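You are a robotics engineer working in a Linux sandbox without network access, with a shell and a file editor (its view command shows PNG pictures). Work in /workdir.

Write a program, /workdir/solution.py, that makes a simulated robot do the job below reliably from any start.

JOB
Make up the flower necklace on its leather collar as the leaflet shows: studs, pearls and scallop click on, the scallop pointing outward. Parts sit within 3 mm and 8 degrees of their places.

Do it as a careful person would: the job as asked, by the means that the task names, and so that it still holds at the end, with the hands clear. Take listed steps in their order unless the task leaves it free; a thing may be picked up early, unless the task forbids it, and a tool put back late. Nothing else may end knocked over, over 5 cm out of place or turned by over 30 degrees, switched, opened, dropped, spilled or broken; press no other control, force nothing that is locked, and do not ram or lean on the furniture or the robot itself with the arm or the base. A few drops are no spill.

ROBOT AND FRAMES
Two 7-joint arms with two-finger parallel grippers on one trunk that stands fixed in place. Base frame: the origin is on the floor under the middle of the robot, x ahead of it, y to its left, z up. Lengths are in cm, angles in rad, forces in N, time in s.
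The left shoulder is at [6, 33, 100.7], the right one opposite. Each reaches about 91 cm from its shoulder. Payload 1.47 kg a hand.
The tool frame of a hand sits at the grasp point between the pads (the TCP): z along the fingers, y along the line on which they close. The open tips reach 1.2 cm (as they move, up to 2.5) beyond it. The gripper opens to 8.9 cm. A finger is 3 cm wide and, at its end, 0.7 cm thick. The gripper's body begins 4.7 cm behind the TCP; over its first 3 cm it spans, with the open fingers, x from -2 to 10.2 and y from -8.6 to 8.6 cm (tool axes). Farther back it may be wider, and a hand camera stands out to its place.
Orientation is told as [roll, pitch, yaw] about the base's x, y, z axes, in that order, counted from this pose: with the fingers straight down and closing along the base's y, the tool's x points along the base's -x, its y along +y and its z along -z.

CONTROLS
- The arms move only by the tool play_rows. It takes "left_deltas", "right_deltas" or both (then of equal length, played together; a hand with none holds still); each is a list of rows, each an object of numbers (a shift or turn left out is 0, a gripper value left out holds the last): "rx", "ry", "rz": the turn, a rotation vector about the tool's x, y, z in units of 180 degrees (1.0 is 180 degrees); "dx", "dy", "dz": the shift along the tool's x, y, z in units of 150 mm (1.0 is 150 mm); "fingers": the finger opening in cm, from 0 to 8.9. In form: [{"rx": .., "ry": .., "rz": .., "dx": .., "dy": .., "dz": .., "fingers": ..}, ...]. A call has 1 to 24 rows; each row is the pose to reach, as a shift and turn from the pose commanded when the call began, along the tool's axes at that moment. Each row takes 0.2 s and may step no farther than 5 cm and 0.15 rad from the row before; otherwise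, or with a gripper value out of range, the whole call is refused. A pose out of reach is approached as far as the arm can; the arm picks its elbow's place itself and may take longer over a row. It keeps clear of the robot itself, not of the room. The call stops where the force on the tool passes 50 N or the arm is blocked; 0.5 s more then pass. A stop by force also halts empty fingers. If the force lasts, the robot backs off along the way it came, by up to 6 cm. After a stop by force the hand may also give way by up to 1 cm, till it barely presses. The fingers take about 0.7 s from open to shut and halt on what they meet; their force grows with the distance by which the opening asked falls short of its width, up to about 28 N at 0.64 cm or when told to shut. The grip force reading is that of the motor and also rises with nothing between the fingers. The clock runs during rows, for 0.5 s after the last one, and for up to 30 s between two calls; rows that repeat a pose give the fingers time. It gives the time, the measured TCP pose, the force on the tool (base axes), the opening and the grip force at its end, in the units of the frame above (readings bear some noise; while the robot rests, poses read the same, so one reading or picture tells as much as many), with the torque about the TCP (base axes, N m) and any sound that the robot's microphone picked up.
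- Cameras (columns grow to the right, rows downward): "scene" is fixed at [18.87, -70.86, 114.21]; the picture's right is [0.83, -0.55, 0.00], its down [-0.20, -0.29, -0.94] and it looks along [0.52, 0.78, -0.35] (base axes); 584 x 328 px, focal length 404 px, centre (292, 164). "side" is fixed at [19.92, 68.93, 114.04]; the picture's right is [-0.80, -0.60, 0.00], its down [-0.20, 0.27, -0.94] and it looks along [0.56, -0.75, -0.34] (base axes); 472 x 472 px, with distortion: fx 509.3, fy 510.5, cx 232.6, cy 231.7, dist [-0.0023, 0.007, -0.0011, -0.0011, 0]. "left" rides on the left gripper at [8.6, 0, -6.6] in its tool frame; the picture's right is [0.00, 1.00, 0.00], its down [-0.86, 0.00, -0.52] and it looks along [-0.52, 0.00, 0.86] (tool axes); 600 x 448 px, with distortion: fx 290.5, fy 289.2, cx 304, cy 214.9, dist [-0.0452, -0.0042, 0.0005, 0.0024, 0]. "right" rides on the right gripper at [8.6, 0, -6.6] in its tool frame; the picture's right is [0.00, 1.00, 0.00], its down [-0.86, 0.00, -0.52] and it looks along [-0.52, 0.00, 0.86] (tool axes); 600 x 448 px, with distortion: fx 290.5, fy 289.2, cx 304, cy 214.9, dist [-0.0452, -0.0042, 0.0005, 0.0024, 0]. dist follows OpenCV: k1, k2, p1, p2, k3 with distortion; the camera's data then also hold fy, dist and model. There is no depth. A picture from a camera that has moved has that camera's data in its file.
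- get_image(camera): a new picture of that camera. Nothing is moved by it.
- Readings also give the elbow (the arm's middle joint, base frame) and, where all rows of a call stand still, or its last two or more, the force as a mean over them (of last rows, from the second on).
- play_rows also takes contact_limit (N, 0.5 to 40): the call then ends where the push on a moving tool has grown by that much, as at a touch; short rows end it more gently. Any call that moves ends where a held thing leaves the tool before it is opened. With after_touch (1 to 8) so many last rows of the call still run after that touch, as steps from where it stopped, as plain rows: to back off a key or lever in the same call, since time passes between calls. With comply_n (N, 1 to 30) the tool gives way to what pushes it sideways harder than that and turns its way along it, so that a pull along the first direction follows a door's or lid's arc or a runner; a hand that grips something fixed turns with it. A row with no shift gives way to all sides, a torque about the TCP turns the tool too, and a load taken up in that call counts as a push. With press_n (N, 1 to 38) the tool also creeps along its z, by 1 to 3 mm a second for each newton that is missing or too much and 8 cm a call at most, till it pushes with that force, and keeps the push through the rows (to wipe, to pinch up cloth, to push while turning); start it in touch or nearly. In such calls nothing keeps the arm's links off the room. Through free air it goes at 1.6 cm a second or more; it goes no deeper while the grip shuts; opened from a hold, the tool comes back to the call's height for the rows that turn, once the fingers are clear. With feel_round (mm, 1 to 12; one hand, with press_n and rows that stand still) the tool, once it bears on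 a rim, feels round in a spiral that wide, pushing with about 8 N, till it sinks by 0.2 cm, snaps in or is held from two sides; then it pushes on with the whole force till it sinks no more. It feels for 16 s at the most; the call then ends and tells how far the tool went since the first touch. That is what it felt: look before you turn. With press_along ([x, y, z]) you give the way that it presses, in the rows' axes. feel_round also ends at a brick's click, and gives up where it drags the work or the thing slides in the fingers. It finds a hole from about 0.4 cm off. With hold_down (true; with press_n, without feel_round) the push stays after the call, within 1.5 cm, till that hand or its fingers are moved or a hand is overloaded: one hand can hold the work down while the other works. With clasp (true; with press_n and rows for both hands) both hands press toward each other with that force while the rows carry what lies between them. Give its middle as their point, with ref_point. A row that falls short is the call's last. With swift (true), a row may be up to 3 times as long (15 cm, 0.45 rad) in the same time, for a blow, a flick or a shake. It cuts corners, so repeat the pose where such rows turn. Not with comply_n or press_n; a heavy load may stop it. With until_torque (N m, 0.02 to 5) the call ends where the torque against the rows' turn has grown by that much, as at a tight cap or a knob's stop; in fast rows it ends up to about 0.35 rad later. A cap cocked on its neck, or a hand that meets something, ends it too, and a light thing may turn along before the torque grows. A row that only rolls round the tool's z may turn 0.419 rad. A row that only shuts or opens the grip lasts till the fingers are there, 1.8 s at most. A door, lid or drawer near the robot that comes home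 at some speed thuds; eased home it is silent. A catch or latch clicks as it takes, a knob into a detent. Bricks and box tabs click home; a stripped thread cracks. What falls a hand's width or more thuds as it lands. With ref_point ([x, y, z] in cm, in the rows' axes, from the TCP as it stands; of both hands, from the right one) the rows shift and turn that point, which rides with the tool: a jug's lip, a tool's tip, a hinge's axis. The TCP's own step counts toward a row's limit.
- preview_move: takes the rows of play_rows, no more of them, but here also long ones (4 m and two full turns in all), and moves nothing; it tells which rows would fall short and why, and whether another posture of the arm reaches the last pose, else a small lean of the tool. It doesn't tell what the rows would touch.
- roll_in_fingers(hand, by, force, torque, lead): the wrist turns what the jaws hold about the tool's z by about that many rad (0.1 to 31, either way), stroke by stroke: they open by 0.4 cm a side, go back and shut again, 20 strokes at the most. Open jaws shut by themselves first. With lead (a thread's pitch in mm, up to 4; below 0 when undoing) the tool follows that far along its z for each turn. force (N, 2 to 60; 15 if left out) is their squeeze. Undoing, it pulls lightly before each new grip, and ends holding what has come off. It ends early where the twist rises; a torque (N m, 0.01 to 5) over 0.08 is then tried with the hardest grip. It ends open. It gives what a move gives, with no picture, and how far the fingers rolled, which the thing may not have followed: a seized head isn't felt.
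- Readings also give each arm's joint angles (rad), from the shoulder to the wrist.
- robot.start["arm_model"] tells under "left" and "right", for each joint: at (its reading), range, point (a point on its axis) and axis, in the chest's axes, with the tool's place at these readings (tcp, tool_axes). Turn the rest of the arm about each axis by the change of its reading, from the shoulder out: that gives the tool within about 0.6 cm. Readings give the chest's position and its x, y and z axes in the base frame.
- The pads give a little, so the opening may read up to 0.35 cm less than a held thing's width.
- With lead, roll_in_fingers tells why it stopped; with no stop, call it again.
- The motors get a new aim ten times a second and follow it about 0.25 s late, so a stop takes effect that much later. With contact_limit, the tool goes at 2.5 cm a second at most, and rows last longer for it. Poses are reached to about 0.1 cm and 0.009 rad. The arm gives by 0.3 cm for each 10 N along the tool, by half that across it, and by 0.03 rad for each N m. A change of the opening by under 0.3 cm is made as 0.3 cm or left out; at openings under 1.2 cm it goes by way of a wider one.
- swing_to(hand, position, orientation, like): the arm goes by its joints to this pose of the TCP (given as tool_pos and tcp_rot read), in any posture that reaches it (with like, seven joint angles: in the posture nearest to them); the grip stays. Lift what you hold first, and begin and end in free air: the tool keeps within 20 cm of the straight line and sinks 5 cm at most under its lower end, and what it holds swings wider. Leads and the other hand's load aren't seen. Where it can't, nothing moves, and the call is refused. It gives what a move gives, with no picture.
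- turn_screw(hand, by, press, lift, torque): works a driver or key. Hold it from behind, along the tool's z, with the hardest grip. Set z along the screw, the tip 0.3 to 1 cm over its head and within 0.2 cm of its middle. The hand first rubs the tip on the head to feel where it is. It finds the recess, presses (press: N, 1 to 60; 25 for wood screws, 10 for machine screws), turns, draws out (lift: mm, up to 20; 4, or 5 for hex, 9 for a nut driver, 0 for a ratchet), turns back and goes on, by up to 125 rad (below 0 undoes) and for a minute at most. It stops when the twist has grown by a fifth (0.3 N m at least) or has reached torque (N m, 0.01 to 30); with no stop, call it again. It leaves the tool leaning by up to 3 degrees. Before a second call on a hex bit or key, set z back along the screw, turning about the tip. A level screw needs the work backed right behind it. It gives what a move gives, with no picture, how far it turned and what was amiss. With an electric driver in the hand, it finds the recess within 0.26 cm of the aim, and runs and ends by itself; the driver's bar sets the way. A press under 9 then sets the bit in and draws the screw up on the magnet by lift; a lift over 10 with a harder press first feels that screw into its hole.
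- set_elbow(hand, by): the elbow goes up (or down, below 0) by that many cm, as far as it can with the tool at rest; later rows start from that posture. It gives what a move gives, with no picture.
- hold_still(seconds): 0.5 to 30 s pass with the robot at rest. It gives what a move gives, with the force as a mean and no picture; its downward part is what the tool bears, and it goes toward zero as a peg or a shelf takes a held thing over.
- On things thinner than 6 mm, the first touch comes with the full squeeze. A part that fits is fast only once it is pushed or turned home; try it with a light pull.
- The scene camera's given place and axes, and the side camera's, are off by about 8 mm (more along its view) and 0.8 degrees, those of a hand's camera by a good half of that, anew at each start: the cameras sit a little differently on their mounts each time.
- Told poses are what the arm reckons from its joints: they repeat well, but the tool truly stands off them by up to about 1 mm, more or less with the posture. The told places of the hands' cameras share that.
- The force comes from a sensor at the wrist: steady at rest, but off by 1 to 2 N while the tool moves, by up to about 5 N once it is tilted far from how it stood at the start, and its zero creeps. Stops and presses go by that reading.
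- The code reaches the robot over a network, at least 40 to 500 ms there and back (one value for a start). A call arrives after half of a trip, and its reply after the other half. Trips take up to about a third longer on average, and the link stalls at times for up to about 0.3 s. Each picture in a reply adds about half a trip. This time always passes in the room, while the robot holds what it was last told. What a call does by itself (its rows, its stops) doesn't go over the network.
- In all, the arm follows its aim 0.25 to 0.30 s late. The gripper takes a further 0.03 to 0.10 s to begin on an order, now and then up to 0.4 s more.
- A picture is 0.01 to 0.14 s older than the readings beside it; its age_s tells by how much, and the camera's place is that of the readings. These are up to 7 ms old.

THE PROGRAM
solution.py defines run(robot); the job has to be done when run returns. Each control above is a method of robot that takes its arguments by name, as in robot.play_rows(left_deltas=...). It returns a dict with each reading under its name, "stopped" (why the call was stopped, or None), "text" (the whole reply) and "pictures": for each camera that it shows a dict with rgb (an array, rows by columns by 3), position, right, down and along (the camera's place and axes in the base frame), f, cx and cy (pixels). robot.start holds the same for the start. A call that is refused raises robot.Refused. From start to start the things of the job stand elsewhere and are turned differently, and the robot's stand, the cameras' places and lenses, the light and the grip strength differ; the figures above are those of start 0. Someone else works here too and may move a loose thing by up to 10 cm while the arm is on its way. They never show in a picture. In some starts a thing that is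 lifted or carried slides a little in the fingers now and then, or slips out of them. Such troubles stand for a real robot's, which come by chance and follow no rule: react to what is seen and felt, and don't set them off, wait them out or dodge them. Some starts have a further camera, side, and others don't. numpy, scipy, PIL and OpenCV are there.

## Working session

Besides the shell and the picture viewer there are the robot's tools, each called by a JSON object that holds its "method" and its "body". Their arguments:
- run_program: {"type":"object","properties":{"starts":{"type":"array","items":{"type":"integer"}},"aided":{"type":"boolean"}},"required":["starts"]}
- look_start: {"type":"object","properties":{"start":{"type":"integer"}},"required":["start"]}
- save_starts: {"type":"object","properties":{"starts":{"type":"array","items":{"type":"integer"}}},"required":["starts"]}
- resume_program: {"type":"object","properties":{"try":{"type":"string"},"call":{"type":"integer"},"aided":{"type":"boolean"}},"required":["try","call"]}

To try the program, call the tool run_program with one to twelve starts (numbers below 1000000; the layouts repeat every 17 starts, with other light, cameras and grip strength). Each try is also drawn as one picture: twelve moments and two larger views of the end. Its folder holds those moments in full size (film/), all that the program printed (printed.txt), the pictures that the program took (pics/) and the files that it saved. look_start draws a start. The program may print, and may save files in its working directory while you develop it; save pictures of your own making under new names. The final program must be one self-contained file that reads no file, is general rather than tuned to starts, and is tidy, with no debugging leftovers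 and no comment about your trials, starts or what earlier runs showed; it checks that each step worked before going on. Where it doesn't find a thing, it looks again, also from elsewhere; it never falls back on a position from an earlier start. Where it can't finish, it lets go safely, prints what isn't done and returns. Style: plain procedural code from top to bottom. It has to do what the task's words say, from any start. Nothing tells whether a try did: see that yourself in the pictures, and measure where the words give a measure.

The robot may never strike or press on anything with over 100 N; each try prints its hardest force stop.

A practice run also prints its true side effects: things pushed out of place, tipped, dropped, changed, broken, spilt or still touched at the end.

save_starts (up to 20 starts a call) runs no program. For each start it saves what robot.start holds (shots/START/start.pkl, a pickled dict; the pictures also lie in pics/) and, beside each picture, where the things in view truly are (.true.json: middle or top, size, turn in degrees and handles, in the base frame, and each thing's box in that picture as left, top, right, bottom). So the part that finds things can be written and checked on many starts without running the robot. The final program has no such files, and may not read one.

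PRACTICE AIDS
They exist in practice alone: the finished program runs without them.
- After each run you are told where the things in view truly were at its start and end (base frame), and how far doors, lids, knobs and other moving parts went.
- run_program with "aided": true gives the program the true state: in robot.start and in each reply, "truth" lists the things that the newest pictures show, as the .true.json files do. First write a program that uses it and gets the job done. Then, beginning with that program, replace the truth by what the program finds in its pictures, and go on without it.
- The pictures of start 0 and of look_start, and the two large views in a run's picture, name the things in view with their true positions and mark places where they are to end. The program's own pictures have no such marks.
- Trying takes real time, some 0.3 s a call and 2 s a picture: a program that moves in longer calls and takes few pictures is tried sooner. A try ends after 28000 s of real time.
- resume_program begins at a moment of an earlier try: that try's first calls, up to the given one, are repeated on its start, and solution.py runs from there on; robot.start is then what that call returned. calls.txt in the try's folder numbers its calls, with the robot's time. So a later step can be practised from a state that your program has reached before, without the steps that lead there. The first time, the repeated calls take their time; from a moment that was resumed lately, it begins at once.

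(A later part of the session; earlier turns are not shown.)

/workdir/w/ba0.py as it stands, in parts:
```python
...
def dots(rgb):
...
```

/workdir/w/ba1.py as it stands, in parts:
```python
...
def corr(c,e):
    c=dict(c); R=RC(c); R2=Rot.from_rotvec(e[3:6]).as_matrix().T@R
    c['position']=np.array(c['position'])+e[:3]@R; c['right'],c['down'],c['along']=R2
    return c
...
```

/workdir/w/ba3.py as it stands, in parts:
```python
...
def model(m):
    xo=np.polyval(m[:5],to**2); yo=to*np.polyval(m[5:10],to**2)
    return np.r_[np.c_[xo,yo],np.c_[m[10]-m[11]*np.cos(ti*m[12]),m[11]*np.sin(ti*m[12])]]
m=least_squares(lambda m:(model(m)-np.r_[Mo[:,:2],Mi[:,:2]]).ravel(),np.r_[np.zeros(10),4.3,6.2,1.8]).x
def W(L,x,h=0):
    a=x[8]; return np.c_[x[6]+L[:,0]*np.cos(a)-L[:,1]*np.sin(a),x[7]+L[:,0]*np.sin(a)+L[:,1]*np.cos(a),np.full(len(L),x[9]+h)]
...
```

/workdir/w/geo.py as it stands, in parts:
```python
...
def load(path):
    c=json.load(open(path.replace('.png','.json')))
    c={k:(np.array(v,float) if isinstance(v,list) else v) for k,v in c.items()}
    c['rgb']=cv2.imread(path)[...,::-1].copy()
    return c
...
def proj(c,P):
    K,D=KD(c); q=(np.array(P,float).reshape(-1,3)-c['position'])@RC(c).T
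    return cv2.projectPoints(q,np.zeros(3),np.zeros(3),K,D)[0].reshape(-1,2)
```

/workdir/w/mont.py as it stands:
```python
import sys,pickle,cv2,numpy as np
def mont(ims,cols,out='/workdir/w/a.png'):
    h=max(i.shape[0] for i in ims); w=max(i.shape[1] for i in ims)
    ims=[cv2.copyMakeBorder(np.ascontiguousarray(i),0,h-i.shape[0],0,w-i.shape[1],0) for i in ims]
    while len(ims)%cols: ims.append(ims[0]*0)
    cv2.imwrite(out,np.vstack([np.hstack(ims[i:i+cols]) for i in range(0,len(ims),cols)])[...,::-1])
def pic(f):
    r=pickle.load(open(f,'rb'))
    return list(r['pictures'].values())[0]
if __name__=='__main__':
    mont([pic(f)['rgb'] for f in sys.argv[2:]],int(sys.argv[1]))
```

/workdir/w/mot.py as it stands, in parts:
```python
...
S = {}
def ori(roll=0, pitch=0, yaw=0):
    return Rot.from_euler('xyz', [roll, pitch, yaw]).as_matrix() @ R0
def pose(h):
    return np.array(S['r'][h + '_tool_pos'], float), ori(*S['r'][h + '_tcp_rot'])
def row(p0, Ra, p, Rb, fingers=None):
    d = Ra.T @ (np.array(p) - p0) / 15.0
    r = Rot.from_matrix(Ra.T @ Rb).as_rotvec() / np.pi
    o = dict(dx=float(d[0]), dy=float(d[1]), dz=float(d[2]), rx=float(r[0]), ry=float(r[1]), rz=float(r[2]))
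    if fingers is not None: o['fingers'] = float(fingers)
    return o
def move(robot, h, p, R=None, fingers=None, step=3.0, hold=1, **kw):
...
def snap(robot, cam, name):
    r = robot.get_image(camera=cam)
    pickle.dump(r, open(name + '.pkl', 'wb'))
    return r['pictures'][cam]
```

{"method": "run_program", "body": {"starts": [0]}}

```text
start 0: the program ran to its end; ended at 79 s after 57 calls; force stops 0; side effects: none; picture: runs/006_start0/film.png
truly, at the start (base frame, cm): resin flower middle [66.4, 28.0, 75.2], turned -97.0 degrees; resin flower middle [72.3, -23.7, 75.2], turned -68.0 degrees; resin flower middle [58.6, 22.6, 75.2], turned -63.0 degrees; resin flower middle [74.1, 33.4, 75.2], turned -46.0 degrees; resin flower middle [59.5, -37.7, 75.2], turned -17.0 degrees; turquoise stud middle [60.2, 35.3, 75.5], turned -97.0 degrees; turquoise stud middle [65.5, 21.7, 75.5], turned -97.0 degrees; turquoise stud middle [58.4, -25.0, 75.5], turned -85.0 degrees; turquoise stud middle [65.9, -30.7, 75.5], turned -85.0 degrees; turquoise stud middle [72.9, -30.1, 75.5], turned -85.0 degrees; pearl middle [59.4, 28.9, 75.4], turned -97.0 degrees; pearl middle [67.2, 34.3, 75.4], turned -97.0 degrees; pearl middle [72.5, 20.7, 75.4], turned -97.0 degrees; pearl middle [59.0, -31.3, 75.4], turned -85.0 degrees; pearl middle [65.4, -24.3, 75.4], turned -85.0 degrees; pearl middle [73.5, -36.5, 75.4], turned -85.0 degrees
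truly, at the end (base frame, cm): resin flower middle [66.4, 28.0, 75.2], turned -97.0 degrees; resin flower middle [72.3, -23.7, 75.2], turned -68.0 degrees; resin flower middle [58.6, 22.6, 75.2], turned -63.0 degrees; resin flower middle [74.1, 33.4, 75.2], turned -46.0 degrees; resin flower middle [59.5, -37.7, 75.2], turned -17.0 degrees; turquoise stud middle [60.2, 35.3, 75.5], turned -97.0 degrees; turquoise stud middle [65.5, 21.7, 75.5], turned -97.0 degrees; turquoise stud middle [58.4, -25.0, 75.5], turned -85.0 degrees; turquoise stud middle [65.9, -30.7, 75.5], turned -85.0 degrees; turquoise stud middle [72.9, -30.1, 75.5], turned -85.0 degrees; pearl middle [59.4, 28.9, 75.4], turned -97.0 degrees; pearl middle [67.2, 34.3, 75.4], turned -97.0 degrees; pearl middle [72.5, 20.7, 75.4], turned -97.0 degrees; pearl middle [59.0, -31.3, 75.4], turned -85.0 degrees; pearl middle [65.4, -24.3, 75.4], turned -85.0 degrees; pearl middle [73.5, -36.5, 75.4], turned -85.0 degrees
clock: 13.8
left_tool_pos: [45.0, 44.99, 103.02]
left_tcp_rot: [0.002, 0.0, 0.0]
left_wrist_force: [0.0, -0.2, -0.2]
left_mean force: [-0.1, -0.08, -0.01]
left_ft_torque: [0.03, 0.0, 0.0]
left_grip_width: 8.89
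left_grip_force: 0.1
left_joint angles: [0.925, -0.517, -1.0, 2.087, -0.44, 1.372, -3.058]
left_elbow: [2.3, 45.31, 127.6]
right_tool_pos: [66.04, -5.98, 81.94]
right_tcp_rot: [0.0, 0.199, -2.801]
right_wrist_force: [-0.1, -0.1, 0.1]
right_mean force: [0.11, -0.1, -0.02]
right_ft_torque: [0.01, -0.03, -0.01]
right_grip_width: 8.89
right_grip_force: 0.0
right_joint angles: [0.986, 0.817, -0.724, 1.562, 0.682, 0.81, -0.305]
right_elbow: [22.21, -14.9, 117.9]
right joints allow a turn about the tool's z of: [3.491, -3.665]
chest position: [0.01, 0.01, 100.71]
chest axes: [[1.0, 0.0, 0.0], [0.0, 1.0, 0.0], [0.0, 0.0, 1.0]]
0 [62.01, -50.01, 76.53] [-0.002, 0.0, 2.986] [-0.1, -0.1, 0.5]
0.1 [62.0, -49.94, 76.66] [0.001, 0.098, 2.98] [0.0, 0.0, 0.5]
0.2 [61.99, -50.01, 76.78] [0.0, 0.203, 2.983] [-0.1, -0.3, 0.5]
0.3 [62.03, -50.0, 76.88] [0.003, 0.297, 2.983] [0.2, -0.2, 0.4]
0.4 [61.95, -50.02, 76.94] [-0.002, 0.401, 2.983] [0.0, -0.2, 0.6]
```

View /workdir/w/a.png

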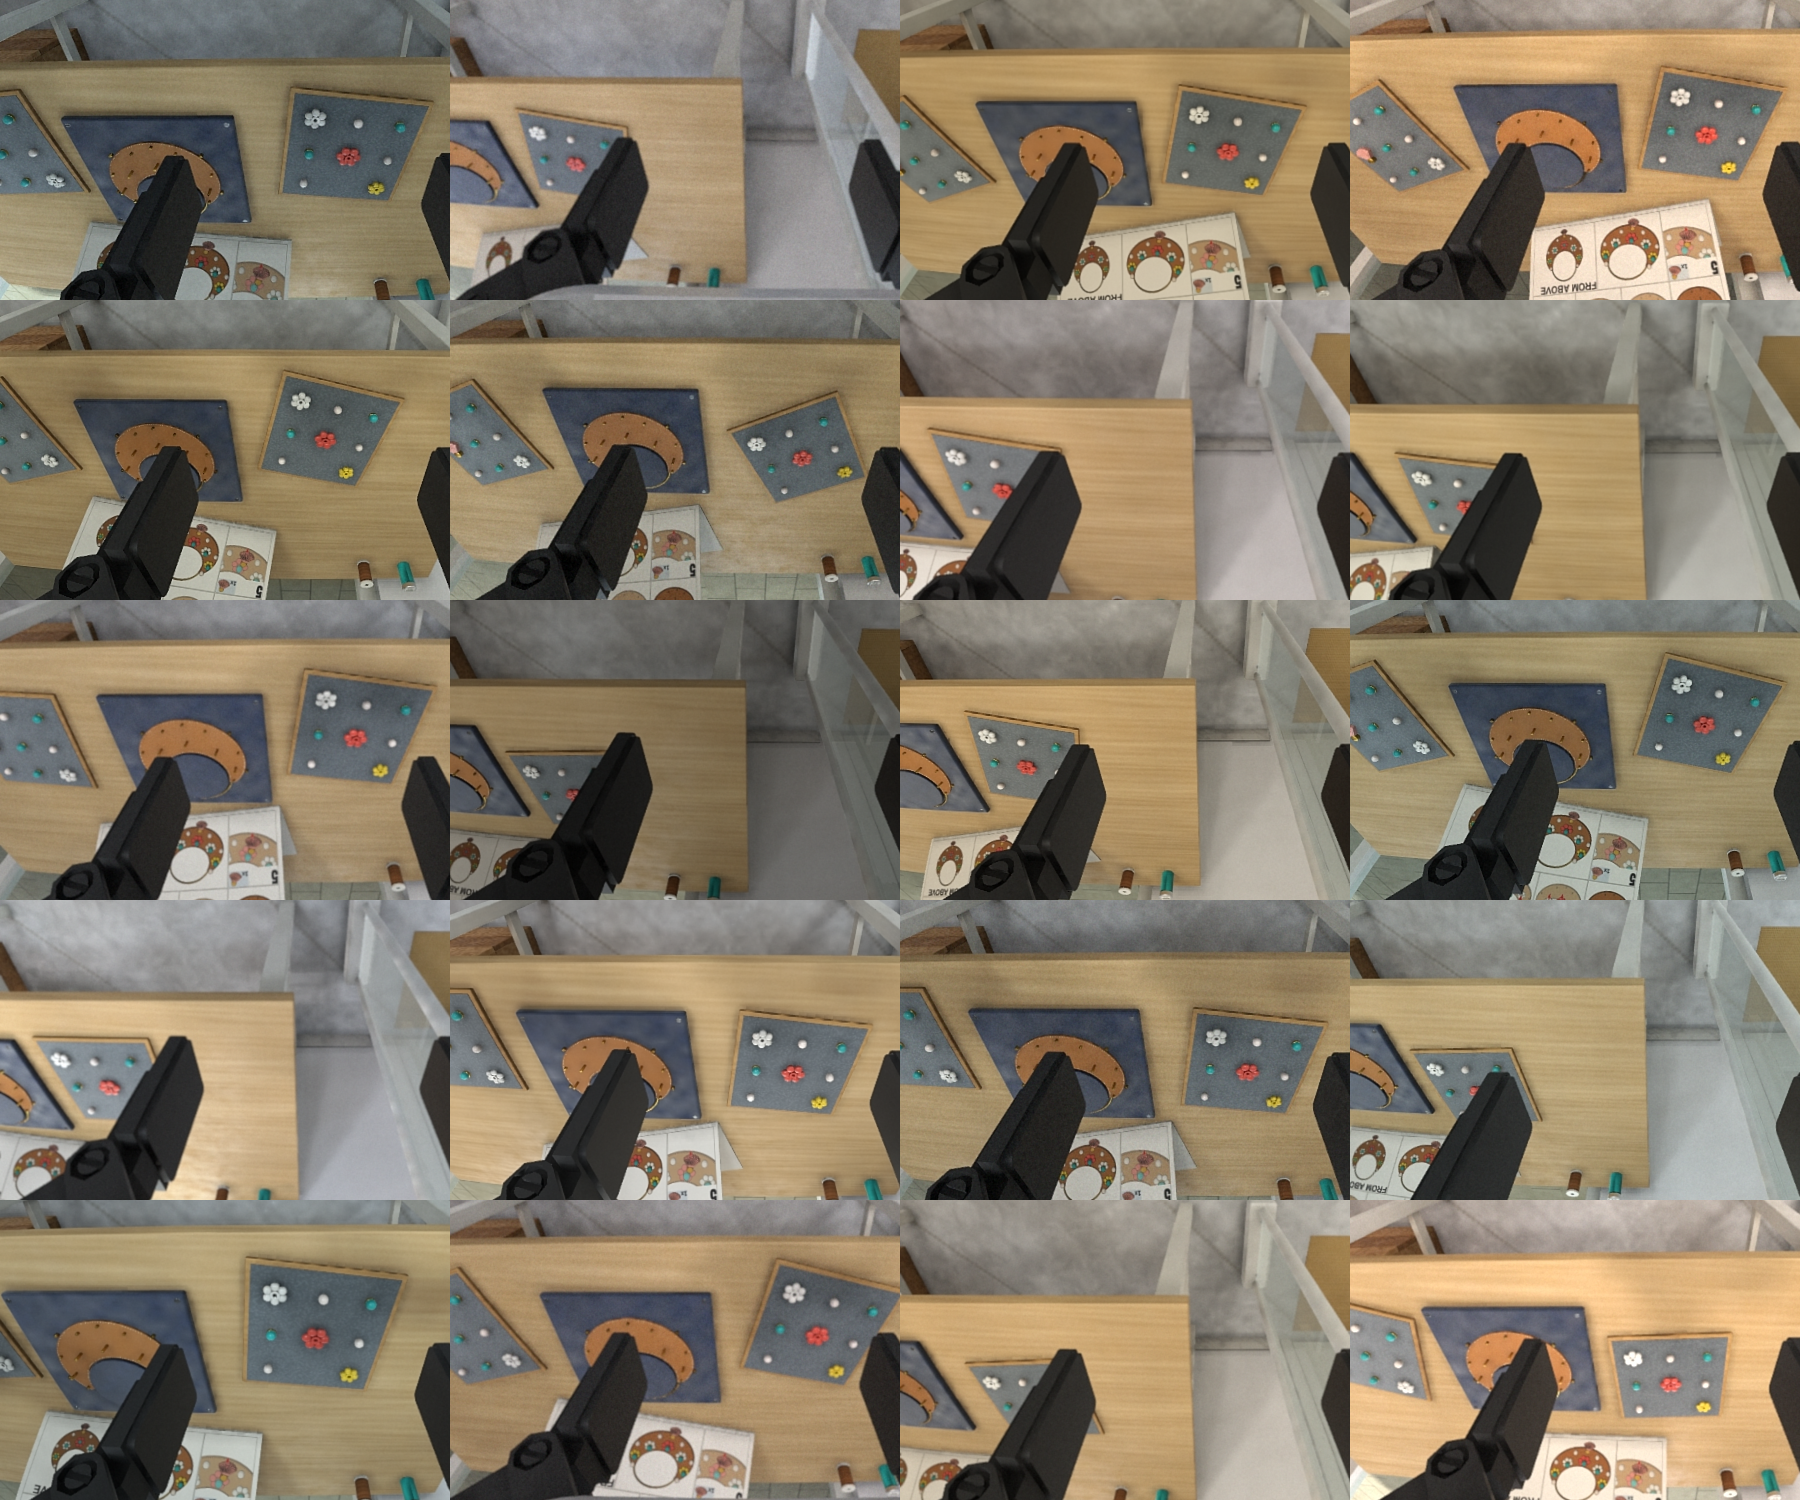

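```bash
cd /workdir/w; cat > rep.py <<'E'
from ba3 import *
x=pickle.load(open('ba3.pkl','rb')); P=W(model(x[10:B]),x)
DD='../runs/006_start0/'; cum=np.zeros(3)
for k in range(17):
    d,r=pickle.load(open(DD+'m%02d.pkl'%k,'rb')); c0=pic(DD+'s%02d.pkl'%k); c=corr(c0,x[:6]); cum+=d
    o=dots(c['rgb'])[0]; t=np.zeros(3)
    for thr in(1.5,1,0.8):
        dd,j=cKDTree(o).query(proj(c,P-t)); m=dd<thr
        t=least_squares(lambda t:(proj(c,P[m]-t)-o[j[m]]).ravel(),t).x
    if k==0: a0=np.array(r['right_tool_pos']); b0=c0['position']; t0=t
    print(k,'cmd',cum,'tool',r['right_tool_pos']-a0-cum,'cam',c0['position']-b0-cum,'true',c0['position']+t-t0-b0-cum,m.sum(),t.round(2) if k==0 else '')
for th,z in((0,76.53),(.098,76.66),(.203,76.78),(.297,76.88),(.401,76.94)): print(th,z-74,2.53*np.cos(th)+1.5*np.sin(th))
E
python3 rep.py
```

```text
0 cmd [0. 0. 0.] tool [0. 0. 0.] cam [0. 0. 0.] true [0. 0. 0.] 165 [ 0.02 -0.02 -0.  ]
1 cmd [0. 0. 0.] tool [ 0.   -0.01  0.  ] cam [ 0.   -0.01  0.  ] true [ 0.001 -0.001 -0.   ] 166 
2 cmd [0.03 0.   0.  ] tool [-0.03 -0.01  0.  ] cam [-0.03  0.    0.  ] true [-0.03   0.002  0.002] 167 
3 cmd [0.06 0.   0.  ] tool [ 0.   -0.06  0.02] cam [ 0.02 -0.03  0.03] true [ 0.022 -0.052 -0.007] 168 
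4 cmd [0.09 0.   0.  ] tool [ 0.05 -0.01  0.03] cam [0.06 0.02 0.  ] true [ 0.048  0.027 -0.007] 168 
5 cmd [0.06 0.   0.  ] tool [ 0.07 -0.01  0.03] cam [0.09 0.02 0.01] true [ 0.078  0.028 -0.002] 168 
6 cmd [0. 0. 0.] tool [-0.04 -0.03  0.02] cam [-0.01  0.    0.  ] true [-0.004  0.001 -0.001] 168 
7 cmd [0.   0.03 0.  ] tool [-0.04 -0.05  0.02] cam [-0.01 -0.03  0.  ] true [-0.004 -0.031 -0.004] 167 
8 cmd [0.   0.06 0.  ] tool [0.04 0.01 0.02] cam [ 0.03  0.04 -0.01] true [ 0.049  0.03  -0.012] 167 
9 cmd [0. 0. 0.] tool [-0.02 -0.01  0.03] cam [0.01 0.   0.  ] true [-0.005  0.003 -0.002] 167 
10 cmd [ 0.  0. -1.] tool [0.01 0.01 0.03] cam [0.04 0.02 0.  ] true [ 0.032  0.017 -0.003] 165 
11 cmd [ 0.  0. -2.] tool [ 0.02 -0.08  0.01] cam [ 0.02 -0.07  0.  ] true [ 0.011 -0.054 -0.01 ] 162 
12 cmd [0. 0. 0.] tool [0.03 0.01 0.05] cam [0.05 0.04 0.03] true [0.044 0.032 0.02 ] 169 
13 cmd [1. 0. 0.] tool [ 0.03 -0.04 -0.05] cam [ 0.07  0.   -0.05] true [ 0.049 -0.013 -0.051] 175 
14 cmd [0. 0. 0.] tool [-0.01 -0.04  0.05] cam [-0.02  0.    0.02] true [-0.017 -0.008  0.028] 167 
15 cmd [0. 1. 0.] tool [ 0.01 -0.02 -0.04] cam [ 0.03 -0.01 -0.06] true [ 0.017  0.004 -0.049] 169 
16 cmd [0. 0. 0.] tool [ 0.01 -0.08  0.04] cam [ 0.02 -0.06  0.03] true [ 0.016 -0.043  0.021] 167 
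0 2.530000000000001 2.53
0.098 2.6599999999999966 2.6646254751497342
0.203 2.780000000000001 2.7804623340902896
0.297 2.8799999999999955 2.858212743473639
0.401 2.9399999999999977 2.9148067341033848
```

```bash
cd /workdir; cat w/mot.py > solution.py; cat >> solution.py <<'E'
def tip(o): return np.interp(o, [0,1.4,2.2,3.4,4.6,6,8.9], [2.47,2.53,2.54,2.49,2.37,2.14,1.28])
def gp(base, psi, tilt, d, clear, o):
    R = ori(0, tilt, psi - np.pi); u = np.array([np.cos(psi), np.sin(psi), 0])
    return np.array(base) + [0, 0, clear] - d * u - R @ [-1.5, 0, tip(o)], R
def say(t, r):
    snd = [l for l in r['text'].split('\n') if not l.startswith(('left', 'right', 'chest', 'clock'))]
    print(t, r['right_tool_pos'], r['right_wrist_force'], r['right_grip_width'], r['right_grip_force'], snd)
def run(robot):
    S['r'] = robot.start; h = 'right'; Z = np.array([0, 0, 1.])
    move(robot, 'left', [45, 45, 103], ori())
    move(robot, h, [62, -28, 92], ori(0,0,-1.6))
    move(robot, h, [62, -28, 86], ori(0,0,-3.1))
    C = np.array([71.684, -2.946, 75.62])
    jobs = [('f', (59.503,-37.654,74.82), -0.294, C + [1.86,-7.65,0], 0.524, 0.15, 1.0, 2.77, 1.45),
            ('s', (58.358,-24.847,74.82), 0.1, C + [1.86,-7.65,0.9], 0.3, 0.15, 1.0, 1.45, 0.55),
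            ('p', (58.927,-31.249,74.82), 0.0, C + [-6.745,-3.6,0], 0.0, 0.0, 1.5, 1.38, 0.55),
            ('p2', (65.349,-24.221,74.82), 0.1, C + [5.18,-6.88,0], 0.2, 0.25, 0.8, 1.38, 0.55),
            ('c', (67.711,-36.922,74.82), 3.23-np.pi, C + [-8.12,0,0], 0.0, 0.0, 0.6, 1.4, 0.55)]
    for n, src, psi0, dst, psi1, tilt, d, w, ph in jobs:
        p, R = gp(src, psi0, tilt, d if n != 'c' else 0.5, 0.12, w)
        move(robot, h, p + 4 * Z, R, fingers=w + 1.0, hold=2); snap(robot, h, n + '_0')
        say(n + ' down', move(robot, h, p, R, step=1.0, hold=2))
        say(n + ' shut', move(robot, h, p, R, fingers=0, hold=4)); snap(robot, h, n + '_1')
        say(n + ' up', move(robot, h, p + 4 * Z, R))
        q, R = gp(dst, psi1, tilt, d if n != 'c' else 0.5, 0.12, w)
        move(robot, h, q + 4 * Z, R)
        say(n + ' over', move(robot, h, q + (ph + 0.4) * Z, R, hold=2)); snap(robot, h, n + '_2')
        print('   seated z', q.round(2))
        say(n + ' touch', move(robot, h, q - 0.3 * Z, R, step=0.08, contact_limit=2)); snap(robot, h, n + '_3')
        if n != 'f':
            for i in range(9):
                S['r'] = r = robot.play_rows(right_deltas=[row(np.zeros(3), R, -0.15 * Z, R)] * 2); say('    push', r)
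                if r['right_wrist_force'][2] > 25: break
            snap(robot, h, n + '_4')
            S['r'] = r = robot.play_rows(right_deltas=[row(np.zeros(3), R, 0.03 * r['right_wrist_force'][2] * Z, R)] * 2); say('    ease', r)
        p = pose(h)[0]
        say(n + ' open', move(robot, h, p, R, fingers=w + 0.5, hold=3))
        move(robot, h, p + 4 * Z, R); snap(robot, h, n + '_5')
    move(robot, h, [66, -6, 88], ori(0, 0.2, -2.8), fingers=8.9); snap(robot, h, 'end')
E
```

```text
(no output)
```

{"method": "run_program", "body": {"starts": [0], "aided": true}}

```text
start 0: the program ran to its end; ended at 172 s after 119 calls; force stops 0; side effects: none; picture: runs/007_start0/film.png
truly, at the start (base frame, cm): resin flower middle [66.4, 28.0, 75.2], turned -97.0 degrees; resin flower middle [72.3, -23.7, 75.2], turned -68.0 degrees; resin flower middle [58.6, 22.6, 75.2], turned -63.0 degrees; resin flower middle [74.1, 33.4, 75.2], turned -46.0 degrees; resin flower middle [59.5, -37.7, 75.2], turned -17.0 degrees; turquoise stud middle [60.2, 35.3, 75.5], turned -97.0 degrees; turquoise stud middle [65.5, 21.7, 75.5], turned -97.0 degrees; turquoise stud middle [58.4, -25.0, 75.5], turned -85.0 degrees; turquoise stud middle [65.9, -30.7, 75.5], turned -85.0 degrees; turquoise stud middle [72.9, -30.1, 75.5], turned -85.0 degrees; pearl middle [59.4, 28.9, 75.4], turned -97.0 degrees; pearl middle [67.2, 34.3, 75.4], turned -97.0 degrees; pearl middle [72.5, 20.7, 75.4], turned -97.0 degrees; pearl middle [59.0, -31.3, 75.4], turned -85.0 degrees; pearl middle [65.4, -24.3, 75.4], turned -85.0 degrees; pearl middle [73.5, -36.5, 75.4], turned -85.0 degrees
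truly, at the end (base frame, cm): resin flower middle [66.4, 28.0, 75.2], turned -97.0 degrees; resin flower middle [72.3, -23.7, 75.2], turned -68.0 degrees; resin flower middle [58.6, 22.6, 75.2], turned -63.0 degrees; resin flower middle [74.1, 33.4, 75.2], turned -46.0 degrees; resin flower middle [62.7, -31.4, 75.2], turned -18.0 degrees; turquoise stud middle [60.2, 35.3, 75.5], turned -97.0 degrees; turquoise stud middle [65.5, 21.7, 75.5], turned -97.0 degrees; turquoise stud middle [73.4, -10.7, 77.2], turned -75.0 degrees; turquoise stud middle [65.9, -30.7, 75.5], turned -85.0 degrees; turquoise stud middle [72.9, -30.1, 75.5], turned -85.0 degrees; pearl middle [59.4, 28.9, 75.4], turned -97.0 degrees; pearl middle [67.2, 34.3, 75.4], turned -97.0 degrees; pearl middle [72.5, 20.7, 75.4], turned -97.0 degrees; pearl middle [64.9, -6.6, 76.3], turned -86.0 degrees; pearl middle [76.7, -10.0, 76.4], turned -71.0 degrees; pearl middle [73.5, -36.5, 75.4], turned -85.0 degrees
65, 78.27] [-3.7, -3.4, 13.1] 1.33 27.5 []
    ease [65.03, -6.65, 78.27] [-0.1, -2.1, 6.6] 1.33 28.0 []
p open [64.99, -6.58, 78.12] [-0.9, -1.0, 5.2] 1.94 0.5 []
p2 down [65.45, -24.28, 77.73] [0.2, -0.5, 0.5] 2.39 0.1 []
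p2 shut [65.36, -24.23, 77.72] [0.0, -0.5, 0.6] 1.37 28.2 []
p2 up [65.37, -24.15, 81.78] [0.1, -0.4, 0.5] 1.37 27.4 []
p2 over [76.85, -9.82, 79.57] [-0.2, -0.2, 0.2] 1.37 28.1 []
   seated z [76.89 -9.82 78.56]
p2 touch [76.9, -9.83, 78.83] [-0.2, -0.6, 0.4] 1.37 27.9 ["stopped in row 12 (right hand): the force on the tool changed by as much as was asked; the commanded pose now lies on the row's line, as far along as the tool got"]
    push [76.9, -9.83, 78.82] [-0.6, -0.7, 2.3] 1.37 27.7 []
    push [76.9, -9.83, 78.82] [-1.6, -1.2, 5.0] 1.37 27.7 []
    push [76.9, -9.83, 78.82] [-2.8, -1.6, 7.5] 1.37 28.2 []
    push [76.91, -9.83, 78.81] [-4.0, -2.0, 8.8] 1.37 28.0 []
    push [76.91, -9.83, 78.81] [-5.3, -2.3, 11.1] 1.37 27.9 []
    push [76.91, -9.83, 78.81] [-6.3, -2.7, 12.6] 1.37 27.9 []
    push [76.91, -9.83, 78.8] [-7.9, -3.5, 14.8] 1.37 27.9 []
    push [76.92, -9.83, 78.8] [-8.8, -3.6, 16.0] 1.37 28.4 []
    push [76.92, -9.83, 78.8] [-10.1, -4.1, 18.6] 1.37 27.8 []
    ease [76.92, -9.83, 78.81] [-5.9, -2.8, 11.4] 1.37 27.7 []
p2 open [76.96, -9.72, 78.64] [-3.5, -1.3, 8.6] 1.94 0.8 []
c down [68.72, -36.82, 77.48] [0.2, -0.4, 0.4] 2.43 0.0 []
c shut [68.72, -36.82, 77.48] [0.0, -0.4, 0.4] 1.41 27.9 []
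c up [68.7, -36.82, 81.43] [0.4, -0.5, 0.3] 1.41 27.5 []
c over [64.58, -2.93, 79.13] [0.1, -0.7, 0.4] 1.41 27.4 []
   seated z [64.56 -2.95 78.27]
c touch [64.65, -2.93, 78.76] [0.2, -0.5, 0.4] 1.41 27.9 ["stopped in row 9 (right hand): the force on the tool changed by as much as was asked; the commanded pose now lies on the row's line, as far along as the tool got"]
    push [64.65, -2.92, 78.67] [0.4, -0.2, 0.3] 1.41 28.3 []
    push [64.6, -3.01, 78.46] [0.3, -0.5, 0.5] 1.41 27.8 []
    push [64.61, -2.98, 78.4] [0.4, -0.5, 1.5] 1.41 28.1 []
    push [64.64, -2.97, 78.4] [-0.3, -0.8, 3.7] 1.41 27.5 []
    push [64.65, -2.95, 78.4] [0.0, -1.4, 5.1] 1.41 27.6 []
    push [64.68, -2.94, 78.41] [-1.2, -1.9, 8.0] 1.41 28.1 []
    push [64.68, -2.94, 78.41] [-1.0, -1.5, 9.3] 1.41 27.6 []
    push [64.69, -2.94, 78.4] [-2.7, -1.9, 12.0] 1.41 27.9 []
    push [64.71, -2.93, 78.4] [-2.9, -2.4, 13.6] 1.41 28.1 []
    ease [64.7, -2.93, 78.41] [-1.3, -1.3, 9.3] 1.41 27.8 []
c open [64.69, -2.9, 78.13] [1.2, 0.0, 4.0] 1.94 0.0 []
```

```bash
cd /workdir/runs/007_start0; head -44 printed.txt | cut -c1-150; python3 -c "
import sys; sys.path.insert(0,'/workdir/w')
from mont import *
ims=[]
for n in ['f','s','p','p2','c']:
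    for k in (0,1,2,3,5):
        ims.append(cv2.resize(pic(f'{n}_{k}.pkl')['rgb'][190:360,205:385],None,fx=2,fy=2,interpolation=cv2.INTER_CUBIC))
mont(ims,5)"
```

```text
f down [59.61, -37.69, 77.59] [0.1, 0.0, 0.2] 3.72 0.0 []
f shut [59.61, -37.68, 77.71] [0.3, 0.0, 0.1] 0.0 20.7 []
f up [59.63, -37.69, 81.59] [0.0, -0.3, 0.0] 0.0 20.4 []
f over [73.59, -10.49, 80.28] [0.1, -0.2, 0.3] 0.0 21.4 []
   seated z [ 73.64 -10.54  78.45]
f touch [73.65, -10.5, 79.59] [-0.2, -0.2, 0.7] 0.0 20.8 ["stopped in row 13 (right hand): the force on the tool changed by as much as was asked; the 
f open [73.65, -10.5, 79.58] [0.0, -0.1, 0.3] 3.27 0.1 []
s down [58.46, -24.87, 77.65] [0.0, -0.3, 0.2] 2.39 0.0 []
s shut [58.48, -24.84, 77.66] [-0.2, 0.0, 0.1] 1.41 27.7 []
s up [58.4, -24.84, 81.71] [0.1, -0.1, 0.2] 1.41 28.2 []
s over [73.61, -10.54, 80.26] [-0.1, -0.3, 0.1] 1.41 27.7 []
   seated z [ 73.64 -10.56  79.37]
s touch [73.66, -10.6, 79.52] [0.0, 0.1, 0.8] 1.41 27.4 ["stopped in row 13 (right hand): the force on the tool changed by as much as was asked; the c
    push [73.68, -10.6, 79.52] [0.4, -0.2, 2.2] 1.41 28.1 []
    push [73.71, -10.6, 79.51] [-1.0, -0.6, 4.8] 1.41 27.2 []
    push [73.77, -10.61, 79.5] [-1.4, -0.6, 6.0] 1.41 27.5 []
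    push [73.78, -10.62, 79.5] [-2.2, -0.6, 8.2] 1.41 28.0 []
    push [73.77, -10.62, 79.49] [-1.6, -1.0, 9.4] 1.41 28.0 []
    push [73.78, -10.61, 79.49] [-3.0, -1.2, 11.9] 1.41 28.0 []
    push [73.82, -10.58, 79.5] [-4.2, -1.7, 13.2] 1.41 27.5 []
    push [73.86, -10.57, 79.49] [-4.7, -1.9, 15.4] 1.41 27.6 []
    push [73.86, -10.57, 79.48] [-6.4, -2.4, 16.8] 1.41 28.0 []
    ease [73.83, -10.58, 79.39] [-1.6, -1.0, 9.2] 1.41 28.0 []
s open [73.71, -10.59, 78.65] [0.1, -0.1, 0.2] 1.94 0.1 []
p down [58.93, -31.22, 77.46] [0.0, -0.1, 0.2] 2.39 0.1 []
p shut [58.93, -31.22, 77.47] [-0.1, 0.1, 0.2] 1.37 27.7 []
p up [58.94, -31.31, 81.53] [0.1, 0.1, 0.0] 1.37 27.4 []
p over [64.89, -6.56, 79.15] [-0.1, -0.2, 0.2] 1.37 28.2 []
   seated z [64.94 -6.55 78.27]
p touch [64.92, -6.57, 78.85] [0.0, 0.0, 0.7] 1.37 28.2 ["stopped in row 8 (right hand): the force on the tool changed by as much as was asked; the co
    push [64.95, -6.56, 78.84] [0.1, -0.2, 2.3] 1.37 28.3 []
    push [64.97, -6.55, 78.84] [-1.4, -0.5, 5.7] 1.37 28.0 []
    push [65.02, -6.53, 78.83] [-1.7, -0.6, 7.2] 1.37 28.0 []
    push [65.03, -6.54, 78.83] [-1.1, -0.9, 9.1] 1.37 27.5 []
    push [65.06, -6.55, 78.83] [-1.9, -1.3, 11.1] 1.37 27.9 []
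    push [65.02, -6.66, 78.27] [-0.9, -1.8, 6.1] 1.33 27.7 ['heard: snap']
    push [65.02, -6.66, 78.27] [-1.2, -2.5, 8.2] 1.33 28.1 []
    push [65.02, -6.66, 78.27] [-1.8, -2.8, 9.7] 1.33 27.9 []
    push [65.03, -6.65, 78.27] [-3.7, -3.4, 13.1] 1.33 27.5 []
    ease [65.03, -6.65, 78.27] [-0.1, -2.1, 6.6] 1.33 28.0 []
p open [64.99, -6.58, 78.12] [-0.9, -1.0, 5.2] 1.94 0.5 []
p2 down [65.45, -24.28, 77.73] [0.2, -0.5, 0.5] 2.39 0.1 []
p2 shut [65.36, -24.23, 77.72] [0.0, -0.5, 0.6] 1.37 28.2 []
p2 up [65.37, -24.15, 81.78] [0.1, -0.4, 0.5] 1.37 27.4 []
```

View /workdir/w/a.png

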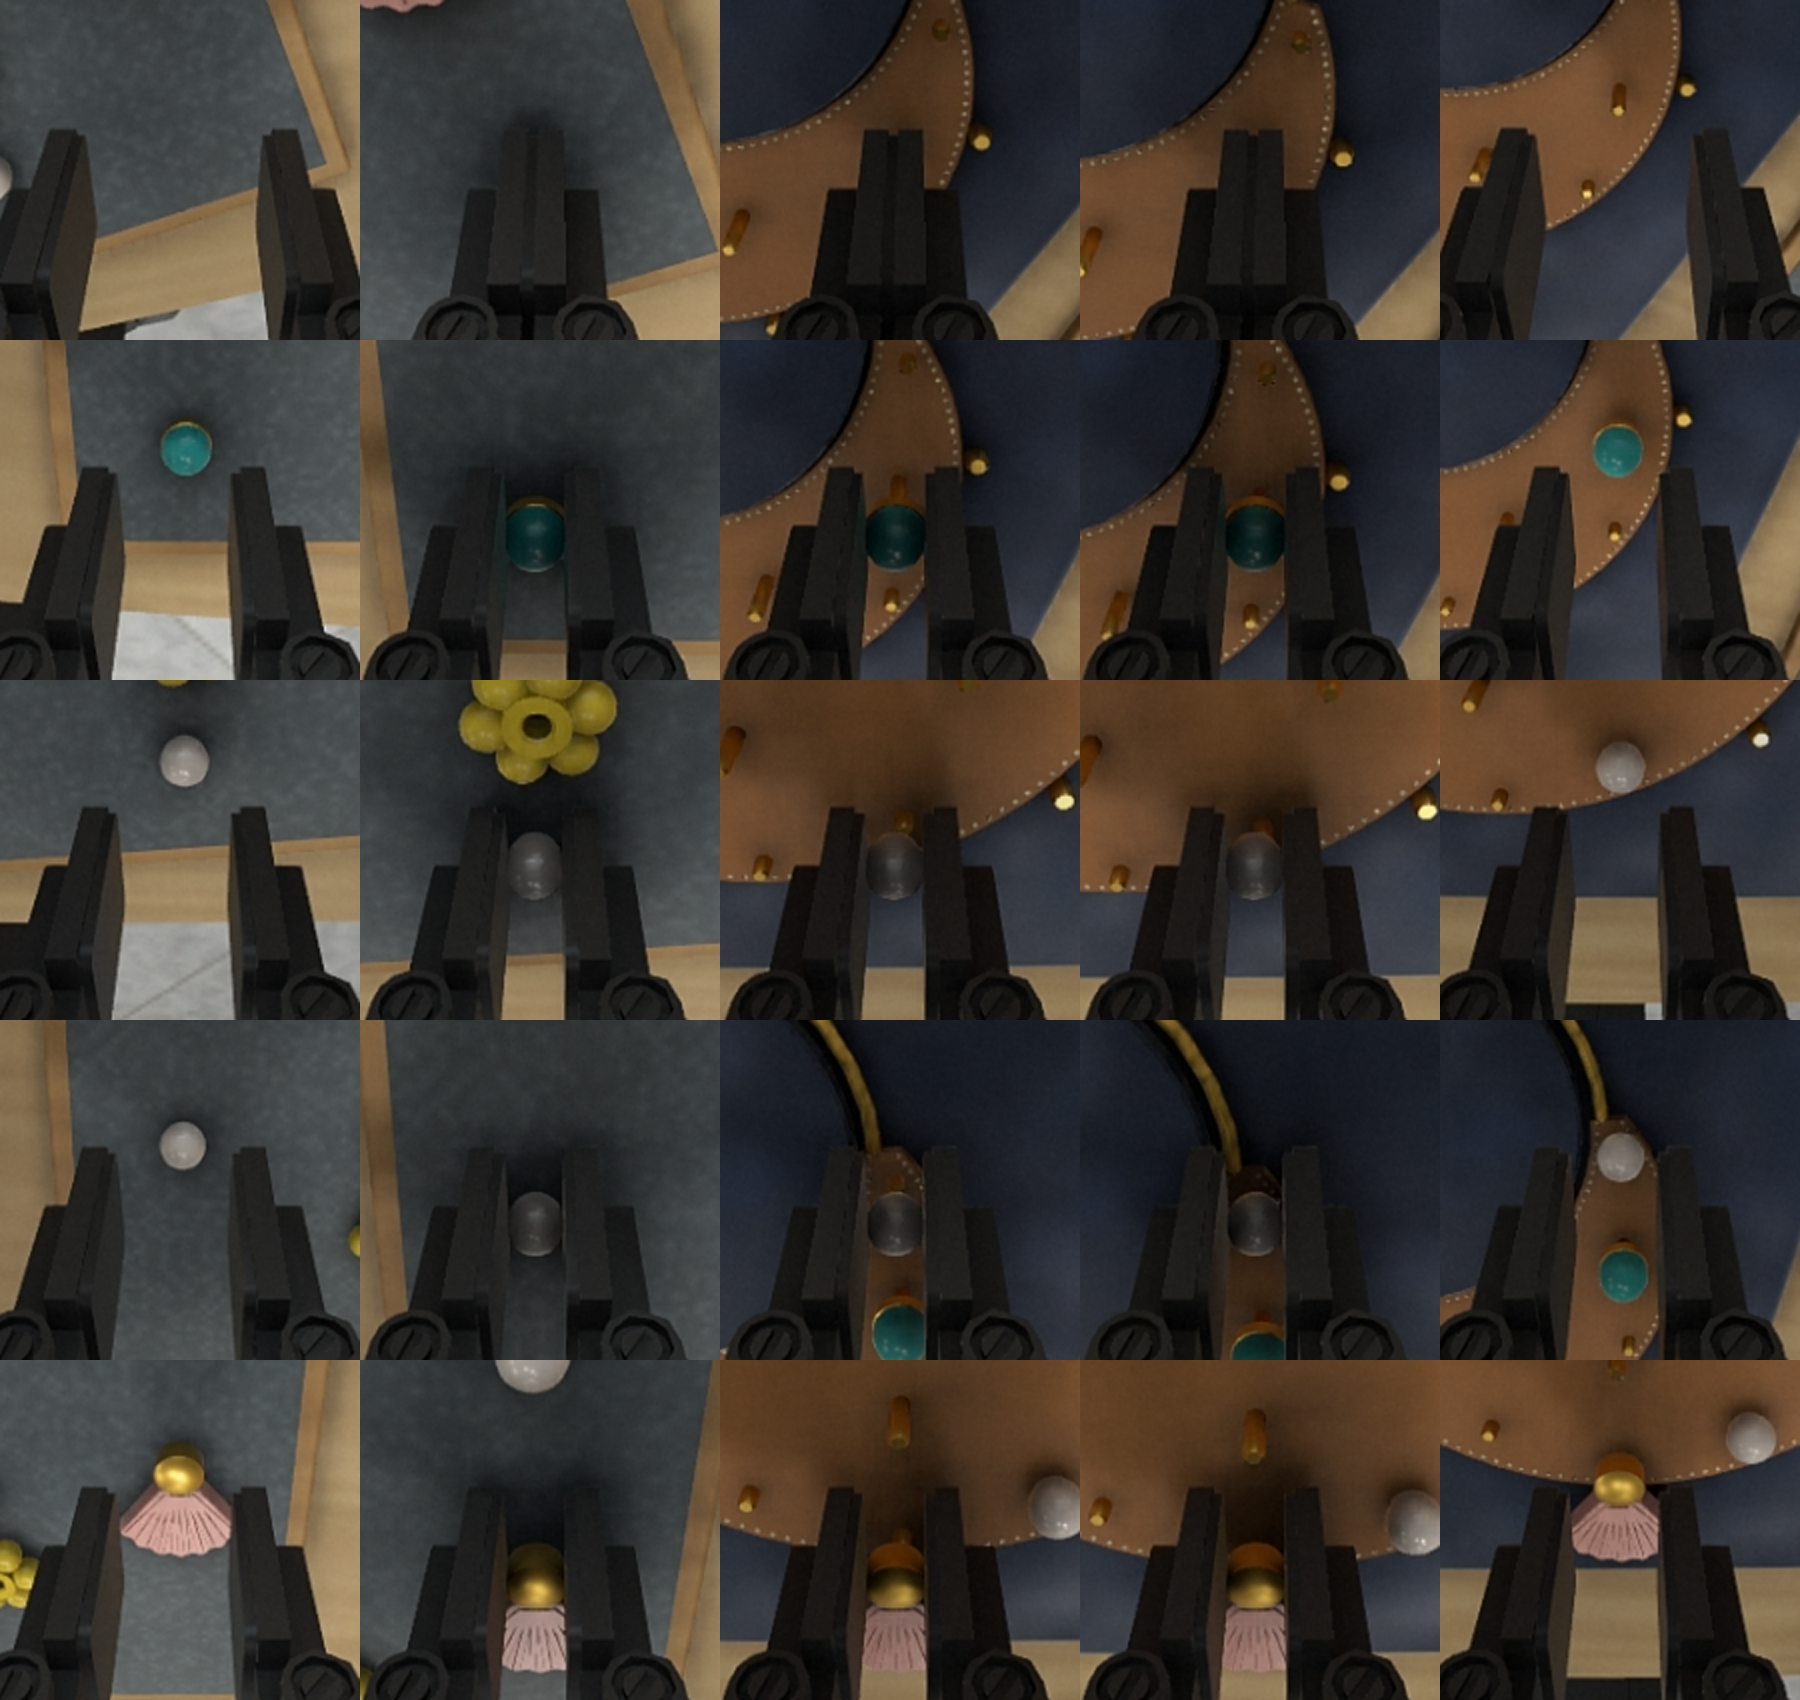

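```bash
cd /workdir; python3 - <<'E'
s=open('solution.py').read()
s=s[:s.index('def run(robot)')]
open('w/exp_head.py','w').write(s)
E
tail -3 runs/007_start0/calls.txt
cat w/exp_head.py > solution.py; cat >> solution.py <<'E'
def run(robot):
    S['r'] = robot.hold_still(seconds=0.5); h = 'right'; Z = np.array([0, 0, 1.])
    C = np.array([71.684, -2.946, 75.62])
    def top(pt, psi, tilt, x=0):
        R = ori(0, tilt, psi - np.pi); return pt - R @ [x, 0, 2.47], R
    for n, pt, psi, tilt, mode in (('p2', C + [5.18,-6.88,1.3], 0.3, 0.25, 0), ('c', C + [-8.12,0,0.9], 0, 0, 1), ('s', C + [1.86,-7.65,2.25], 0.3, 0.15, 2), ('p', C + [-6.745,-3.6,1.3], 0, 0, 1)):
        p, R = top(pt, psi, tilt, -0.5 if n != 'p' else 0)
        move(robot, h, p + 3 * Z, R, fingers=0, hold=3)
        say(n + ' touch %.2f' % p[2], move(robot, h, p + 0.6 * Z, R)); r = move(robot, h, p - 0.4 * Z, R, step=0.1, contact_limit=2)
        print(r['right_tool_pos'])
        if mode == 0:
            for i in range(14):
                F = np.array(S['r']['right_wrist_force'])
                S['r'] = r = robot.play_rows(right_deltas=[row(np.zeros(3), R, -0.15 * Z + 0.02 * F * [1, 1, 0], R)] * 2); say('    push', r)
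                if 'snap' in r['text'] or r['right_wrist_force'][2] > 35: break
        else:
            for f in (8, 12, 16, 20, 25, 30, 36):
                kw = dict(comply_n=2) if mode == 2 else {}
                S['r'] = r = robot.play_rows(right_deltas=[dict(dx=0)] * 6, press_n=f, press_along=list(R.T @ -Z), **kw); say('    press %d' % f, r)
                if 'snap' in r['text']: break
        move(robot, h, pose(h)[0] + 4 * Z, R); say('  up', S['r'])
    for n, src, psi0, dst, psi1, tilt, d, w, ph, off in [('f', (72.332,-23.585,74.82), -1.185+1.047, C + [-2.49,-4.955,0], 0.524, 0.15, 1.0, 3.13, 1.45, 0.0),
                                                   ('f2', (62.7,-31.33,74.82), -0.314, C + [-4.3,0,0], 0.524, 0.3, 0.75, 2.77, 1.45, 0.2)]:
        p, R = gp(src, psi0, tilt, d, 0.12, w)
        move(robot, h, p + 4 * Z, R, fingers=w + 0.7, hold=2); snap(robot, h, n + '_0')
        say(n + ' down', move(robot, h, p, R, step=0.5, hold=2, contact_limit=3))
        say(n + ' shut', move(robot, h, p, R, fingers=0, hold=4)); snap(robot, h, n + '_1')
        say(n + ' up', move(robot, h, p + 4 * Z, R))
        q, R = gp(dst + [0, off, 0], psi1, tilt, d, 0.12, w)
        move(robot, h, q + 4 * Z, R)
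        say(n + ' over', move(robot, h, q + (ph + 0.4) * Z, R, hold=2)); snap(robot, h, n + '_2')
        print('   seated z', q.round(2))
        say(n + ' touch', move(robot, h, q - 0.3 * Z, R, step=0.1, contact_limit=2)); snap(robot, h, n + '_3')
        if off:
            S['r'] = r = robot.play_rows(right_deltas=[dict(dx=0)] * 6, press_n=8, press_along=list(R.T @ -Z), feel_round=3); say('    feel', r)
        p = pose(h)[0]
        say(n + ' open', move(robot, h, p, R, fingers=w + 0.5, hold=3))
        move(robot, h, p + 4 * Z, R); snap(robot, h, n + '_5')
E
```

```text
117 169.3 s get_image
118 171.3 s play_rows
119 171.6 s get_image
```

{"method": "resume_program", "body": {"try": "007_start0", "call": 118, "aided": true}}

```text
start 0: the program ran to its end; ended at 311 s after 76 calls; force stops 0; side effects: none; picture: runs/008_start0/film.png
truly, at the start (base frame, cm): resin flower middle [66.4, 28.0, 75.2], turned -97.0 degrees; resin flower middle [72.3, -23.7, 75.2], turned -68.0 degrees; resin flower middle [58.6, 22.6, 75.2], turned -63.0 degrees; resin flower middle [74.1, 33.4, 75.2], turned -46.0 degrees; resin flower middle [59.5, -37.7, 75.2], turned -17.0 degrees; turquoise stud middle [60.2, 35.3, 75.5], turned -97.0 degrees; turquoise stud middle [65.5, 21.7, 75.5], turned -97.0 degrees; turquoise stud middle [58.4, -25.0, 75.5], turned -85.0 degrees; turquoise stud middle [65.9, -30.7, 75.5], turned -85.0 degrees; turquoise stud middle [72.9, -30.1, 75.5], turned -85.0 degrees; pearl middle [59.4, 28.9, 75.4], turned -97.0 degrees; pearl middle [67.2, 34.3, 75.4], turned -97.0 degrees; pearl middle [72.5, 20.7, 75.4], turned -97.0 degrees; pearl middle [59.0, -31.3, 75.4], turned -85.0 degrees; pearl middle [65.4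, -24.3, 75.4], turned -85.0 degrees; pearl middle [73.5, -36.5, 75.4], turned -85.0 degrees
truly, at the end (base frame, cm): resin flower middle [66.4, 28.0, 75.2], turned -97.0 degrees; resin flower middle [69.0, -8.1, 76.0], turned -36.0 degrees; resin flower middle [58.6, 22.6, 75.2], turned -63.0 degrees; resin flower middle [74.1, 33.4, 75.2], turned -46.0 degrees; resin flower middle [67.2, -3.1, 76.0], turned 30.0 degrees; turquoise stud middle [60.2, 35.3, 75.5], turned -97.0 degrees; turquoise stud middle [65.5, 21.7, 75.5], turned -97.0 degrees; turquoise stud middle [73.3, -10.7, 77.2], turned -74.0 degrees; turquoise stud middle [65.9, -30.7, 75.5], turned -85.0 degrees; turquoise stud middle [72.9, -30.1, 75.5], turned -85.0 degrees; pearl middle [59.4, 28.9, 75.4], turned -97.0 degrees; pearl middle [67.2, 34.3, 75.4], turned -97.0 degrees; pearl middle [72.5, 20.7, 75.4], turned -97.0 degrees; pearl middle [64.8, -6.6, 76.3], turned -86.0 degrees; pearl middle [76.6, -9.9, 76.3], turned -70.0 degrees; pearl middle [73.5, -36.5, 75.4], turned -85.0 degrees
 []
[73.61, -10.54, 80.34]
    press 8 [73.72, -10.48, 80.33] [-1.2, -1.2, 7.8] 0.0 22.1 []
    press 12 [73.71, -10.49, 80.33] [-1.8, -0.7, 11.0] 0.0 21.7 []
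    press 16 [73.7, -10.49, 80.32] [-2.0, -1.2, 15.8] 0.0 22.6 []
    press 20 [73.69, -10.49, 80.32] [-2.0, -1.5, 19.9] 0.0 21.8 []
    press 25 [73.68, -10.48, 80.31] [-0.8, -0.6, 24.0] 0.0 22.1 []
    press 30 [73.67, -10.49, 80.31] [-2.1, -1.0, 29.9] 0.0 22.2 []
    press 36 [73.67, -10.48, 80.31] [-0.4, -0.6, 35.2] 0.0 21.8 []
  up [72.79, -10.88, 80.86] [0.3, -0.3, 0.6] 0.0 22.5 []
p touch 79.39 [64.93, -6.54, 79.94] [0.2, -0.3, 0.5] 0.0 22.5 []
[65.0, -6.54, 79.36]
    press 8 [65.1, -6.48, 79.34] [-1.4, -1.4, 8.6] 0.0 21.9 []
    press 12 [65.2, -6.46, 79.32] [-2.5, -1.8, 11.3] 0.0 22.2 []
    press 16 [65.23, -6.45, 79.31] [-4.5, -2.0, 16.7] 0.0 22.2 []
    press 20 [65.27, -6.42, 79.29] [-5.4, -3.0, 20.5] 0.0 21.5 []
    press 25 [65.27, -6.42, 79.29] [-6.9, -3.1, 24.7] 0.0 22.0 []
    press 30 [65.28, -6.42, 79.29] [-10.1, -4.5, 29.5] 0.0 21.9 []
    press 36 [65.28, -6.42, 79.28] [-13.5, -5.9, 35.8] 0.0 22.1 []
  up [65.03, -6.53, 80.79] [0.3, -0.2, 0.7] 0.0 22.8 []
f down [72.41, -23.57, 77.65] [0.6, -0.6, 0.7] 3.8 0.0 []
f shut [72.5, -23.64, 77.68] [0.5, -0.5, 1.2] 3.27 27.9 []
f up [72.41, -23.6, 81.62] [0.5, -0.3, 0.4] 3.27 28.1 []
f over [69.31, -7.85, 80.26] [0.3, -0.3, 0.2] 3.27 27.4 []
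   seated z [69.29 -7.85 78.44]
f touch [69.34, -7.85, 79.87] [0.2, -0.4, 0.8] 3.27 28.3 ["stopped in row 6 (right hand): the force on the tool changed by as much as was asked; the commanded pose now lies on the row's line, as far along as the tool got"]
f open [69.35, -7.85, 79.88] [0.4, -0.2, 0.5] 3.65 0.2 []
f2 down [62.7, -31.31, 77.78] [0.3, -0.3, 0.4] 3.34 0.0 []
f2 shut [62.7, -31.3, 77.81] [0.7, -0.4, 0.9] 3.0 27.8 []
f2 up [62.59, -31.35, 81.75] [0.3, -0.4, 0.4] 3.0 28.1 []
f2 over [67.34, -2.76, 80.48] [0.3, -0.3, 0.3] 3.0 27.6 []
   seated z [67.33 -2.78 78.59]
f2 touch [67.32, -2.77, 78.61] [0.4, -0.5, 0.6] 3.0 28.2 ["stopped in row 20 (right hand): the force on the tool changed by as much as was asked; the commanded pose now lies on the row's line, as far along as the tool got"]
    feel [67.11, -3.1, 78.56] [1.4, 0.2, 0.7] 3.0 27.8 ['the right tool went since the first touch: [-0.22, -0.33, -0.04]', 'stopped in row 6 (right hand): it sank and bears again, or is held from two sides; the commanded pose is now the measured one']
f2 open [67.08, -3.12, 78.57] [0.3, -0.2, 0.4] 3.27 0.1 []
```

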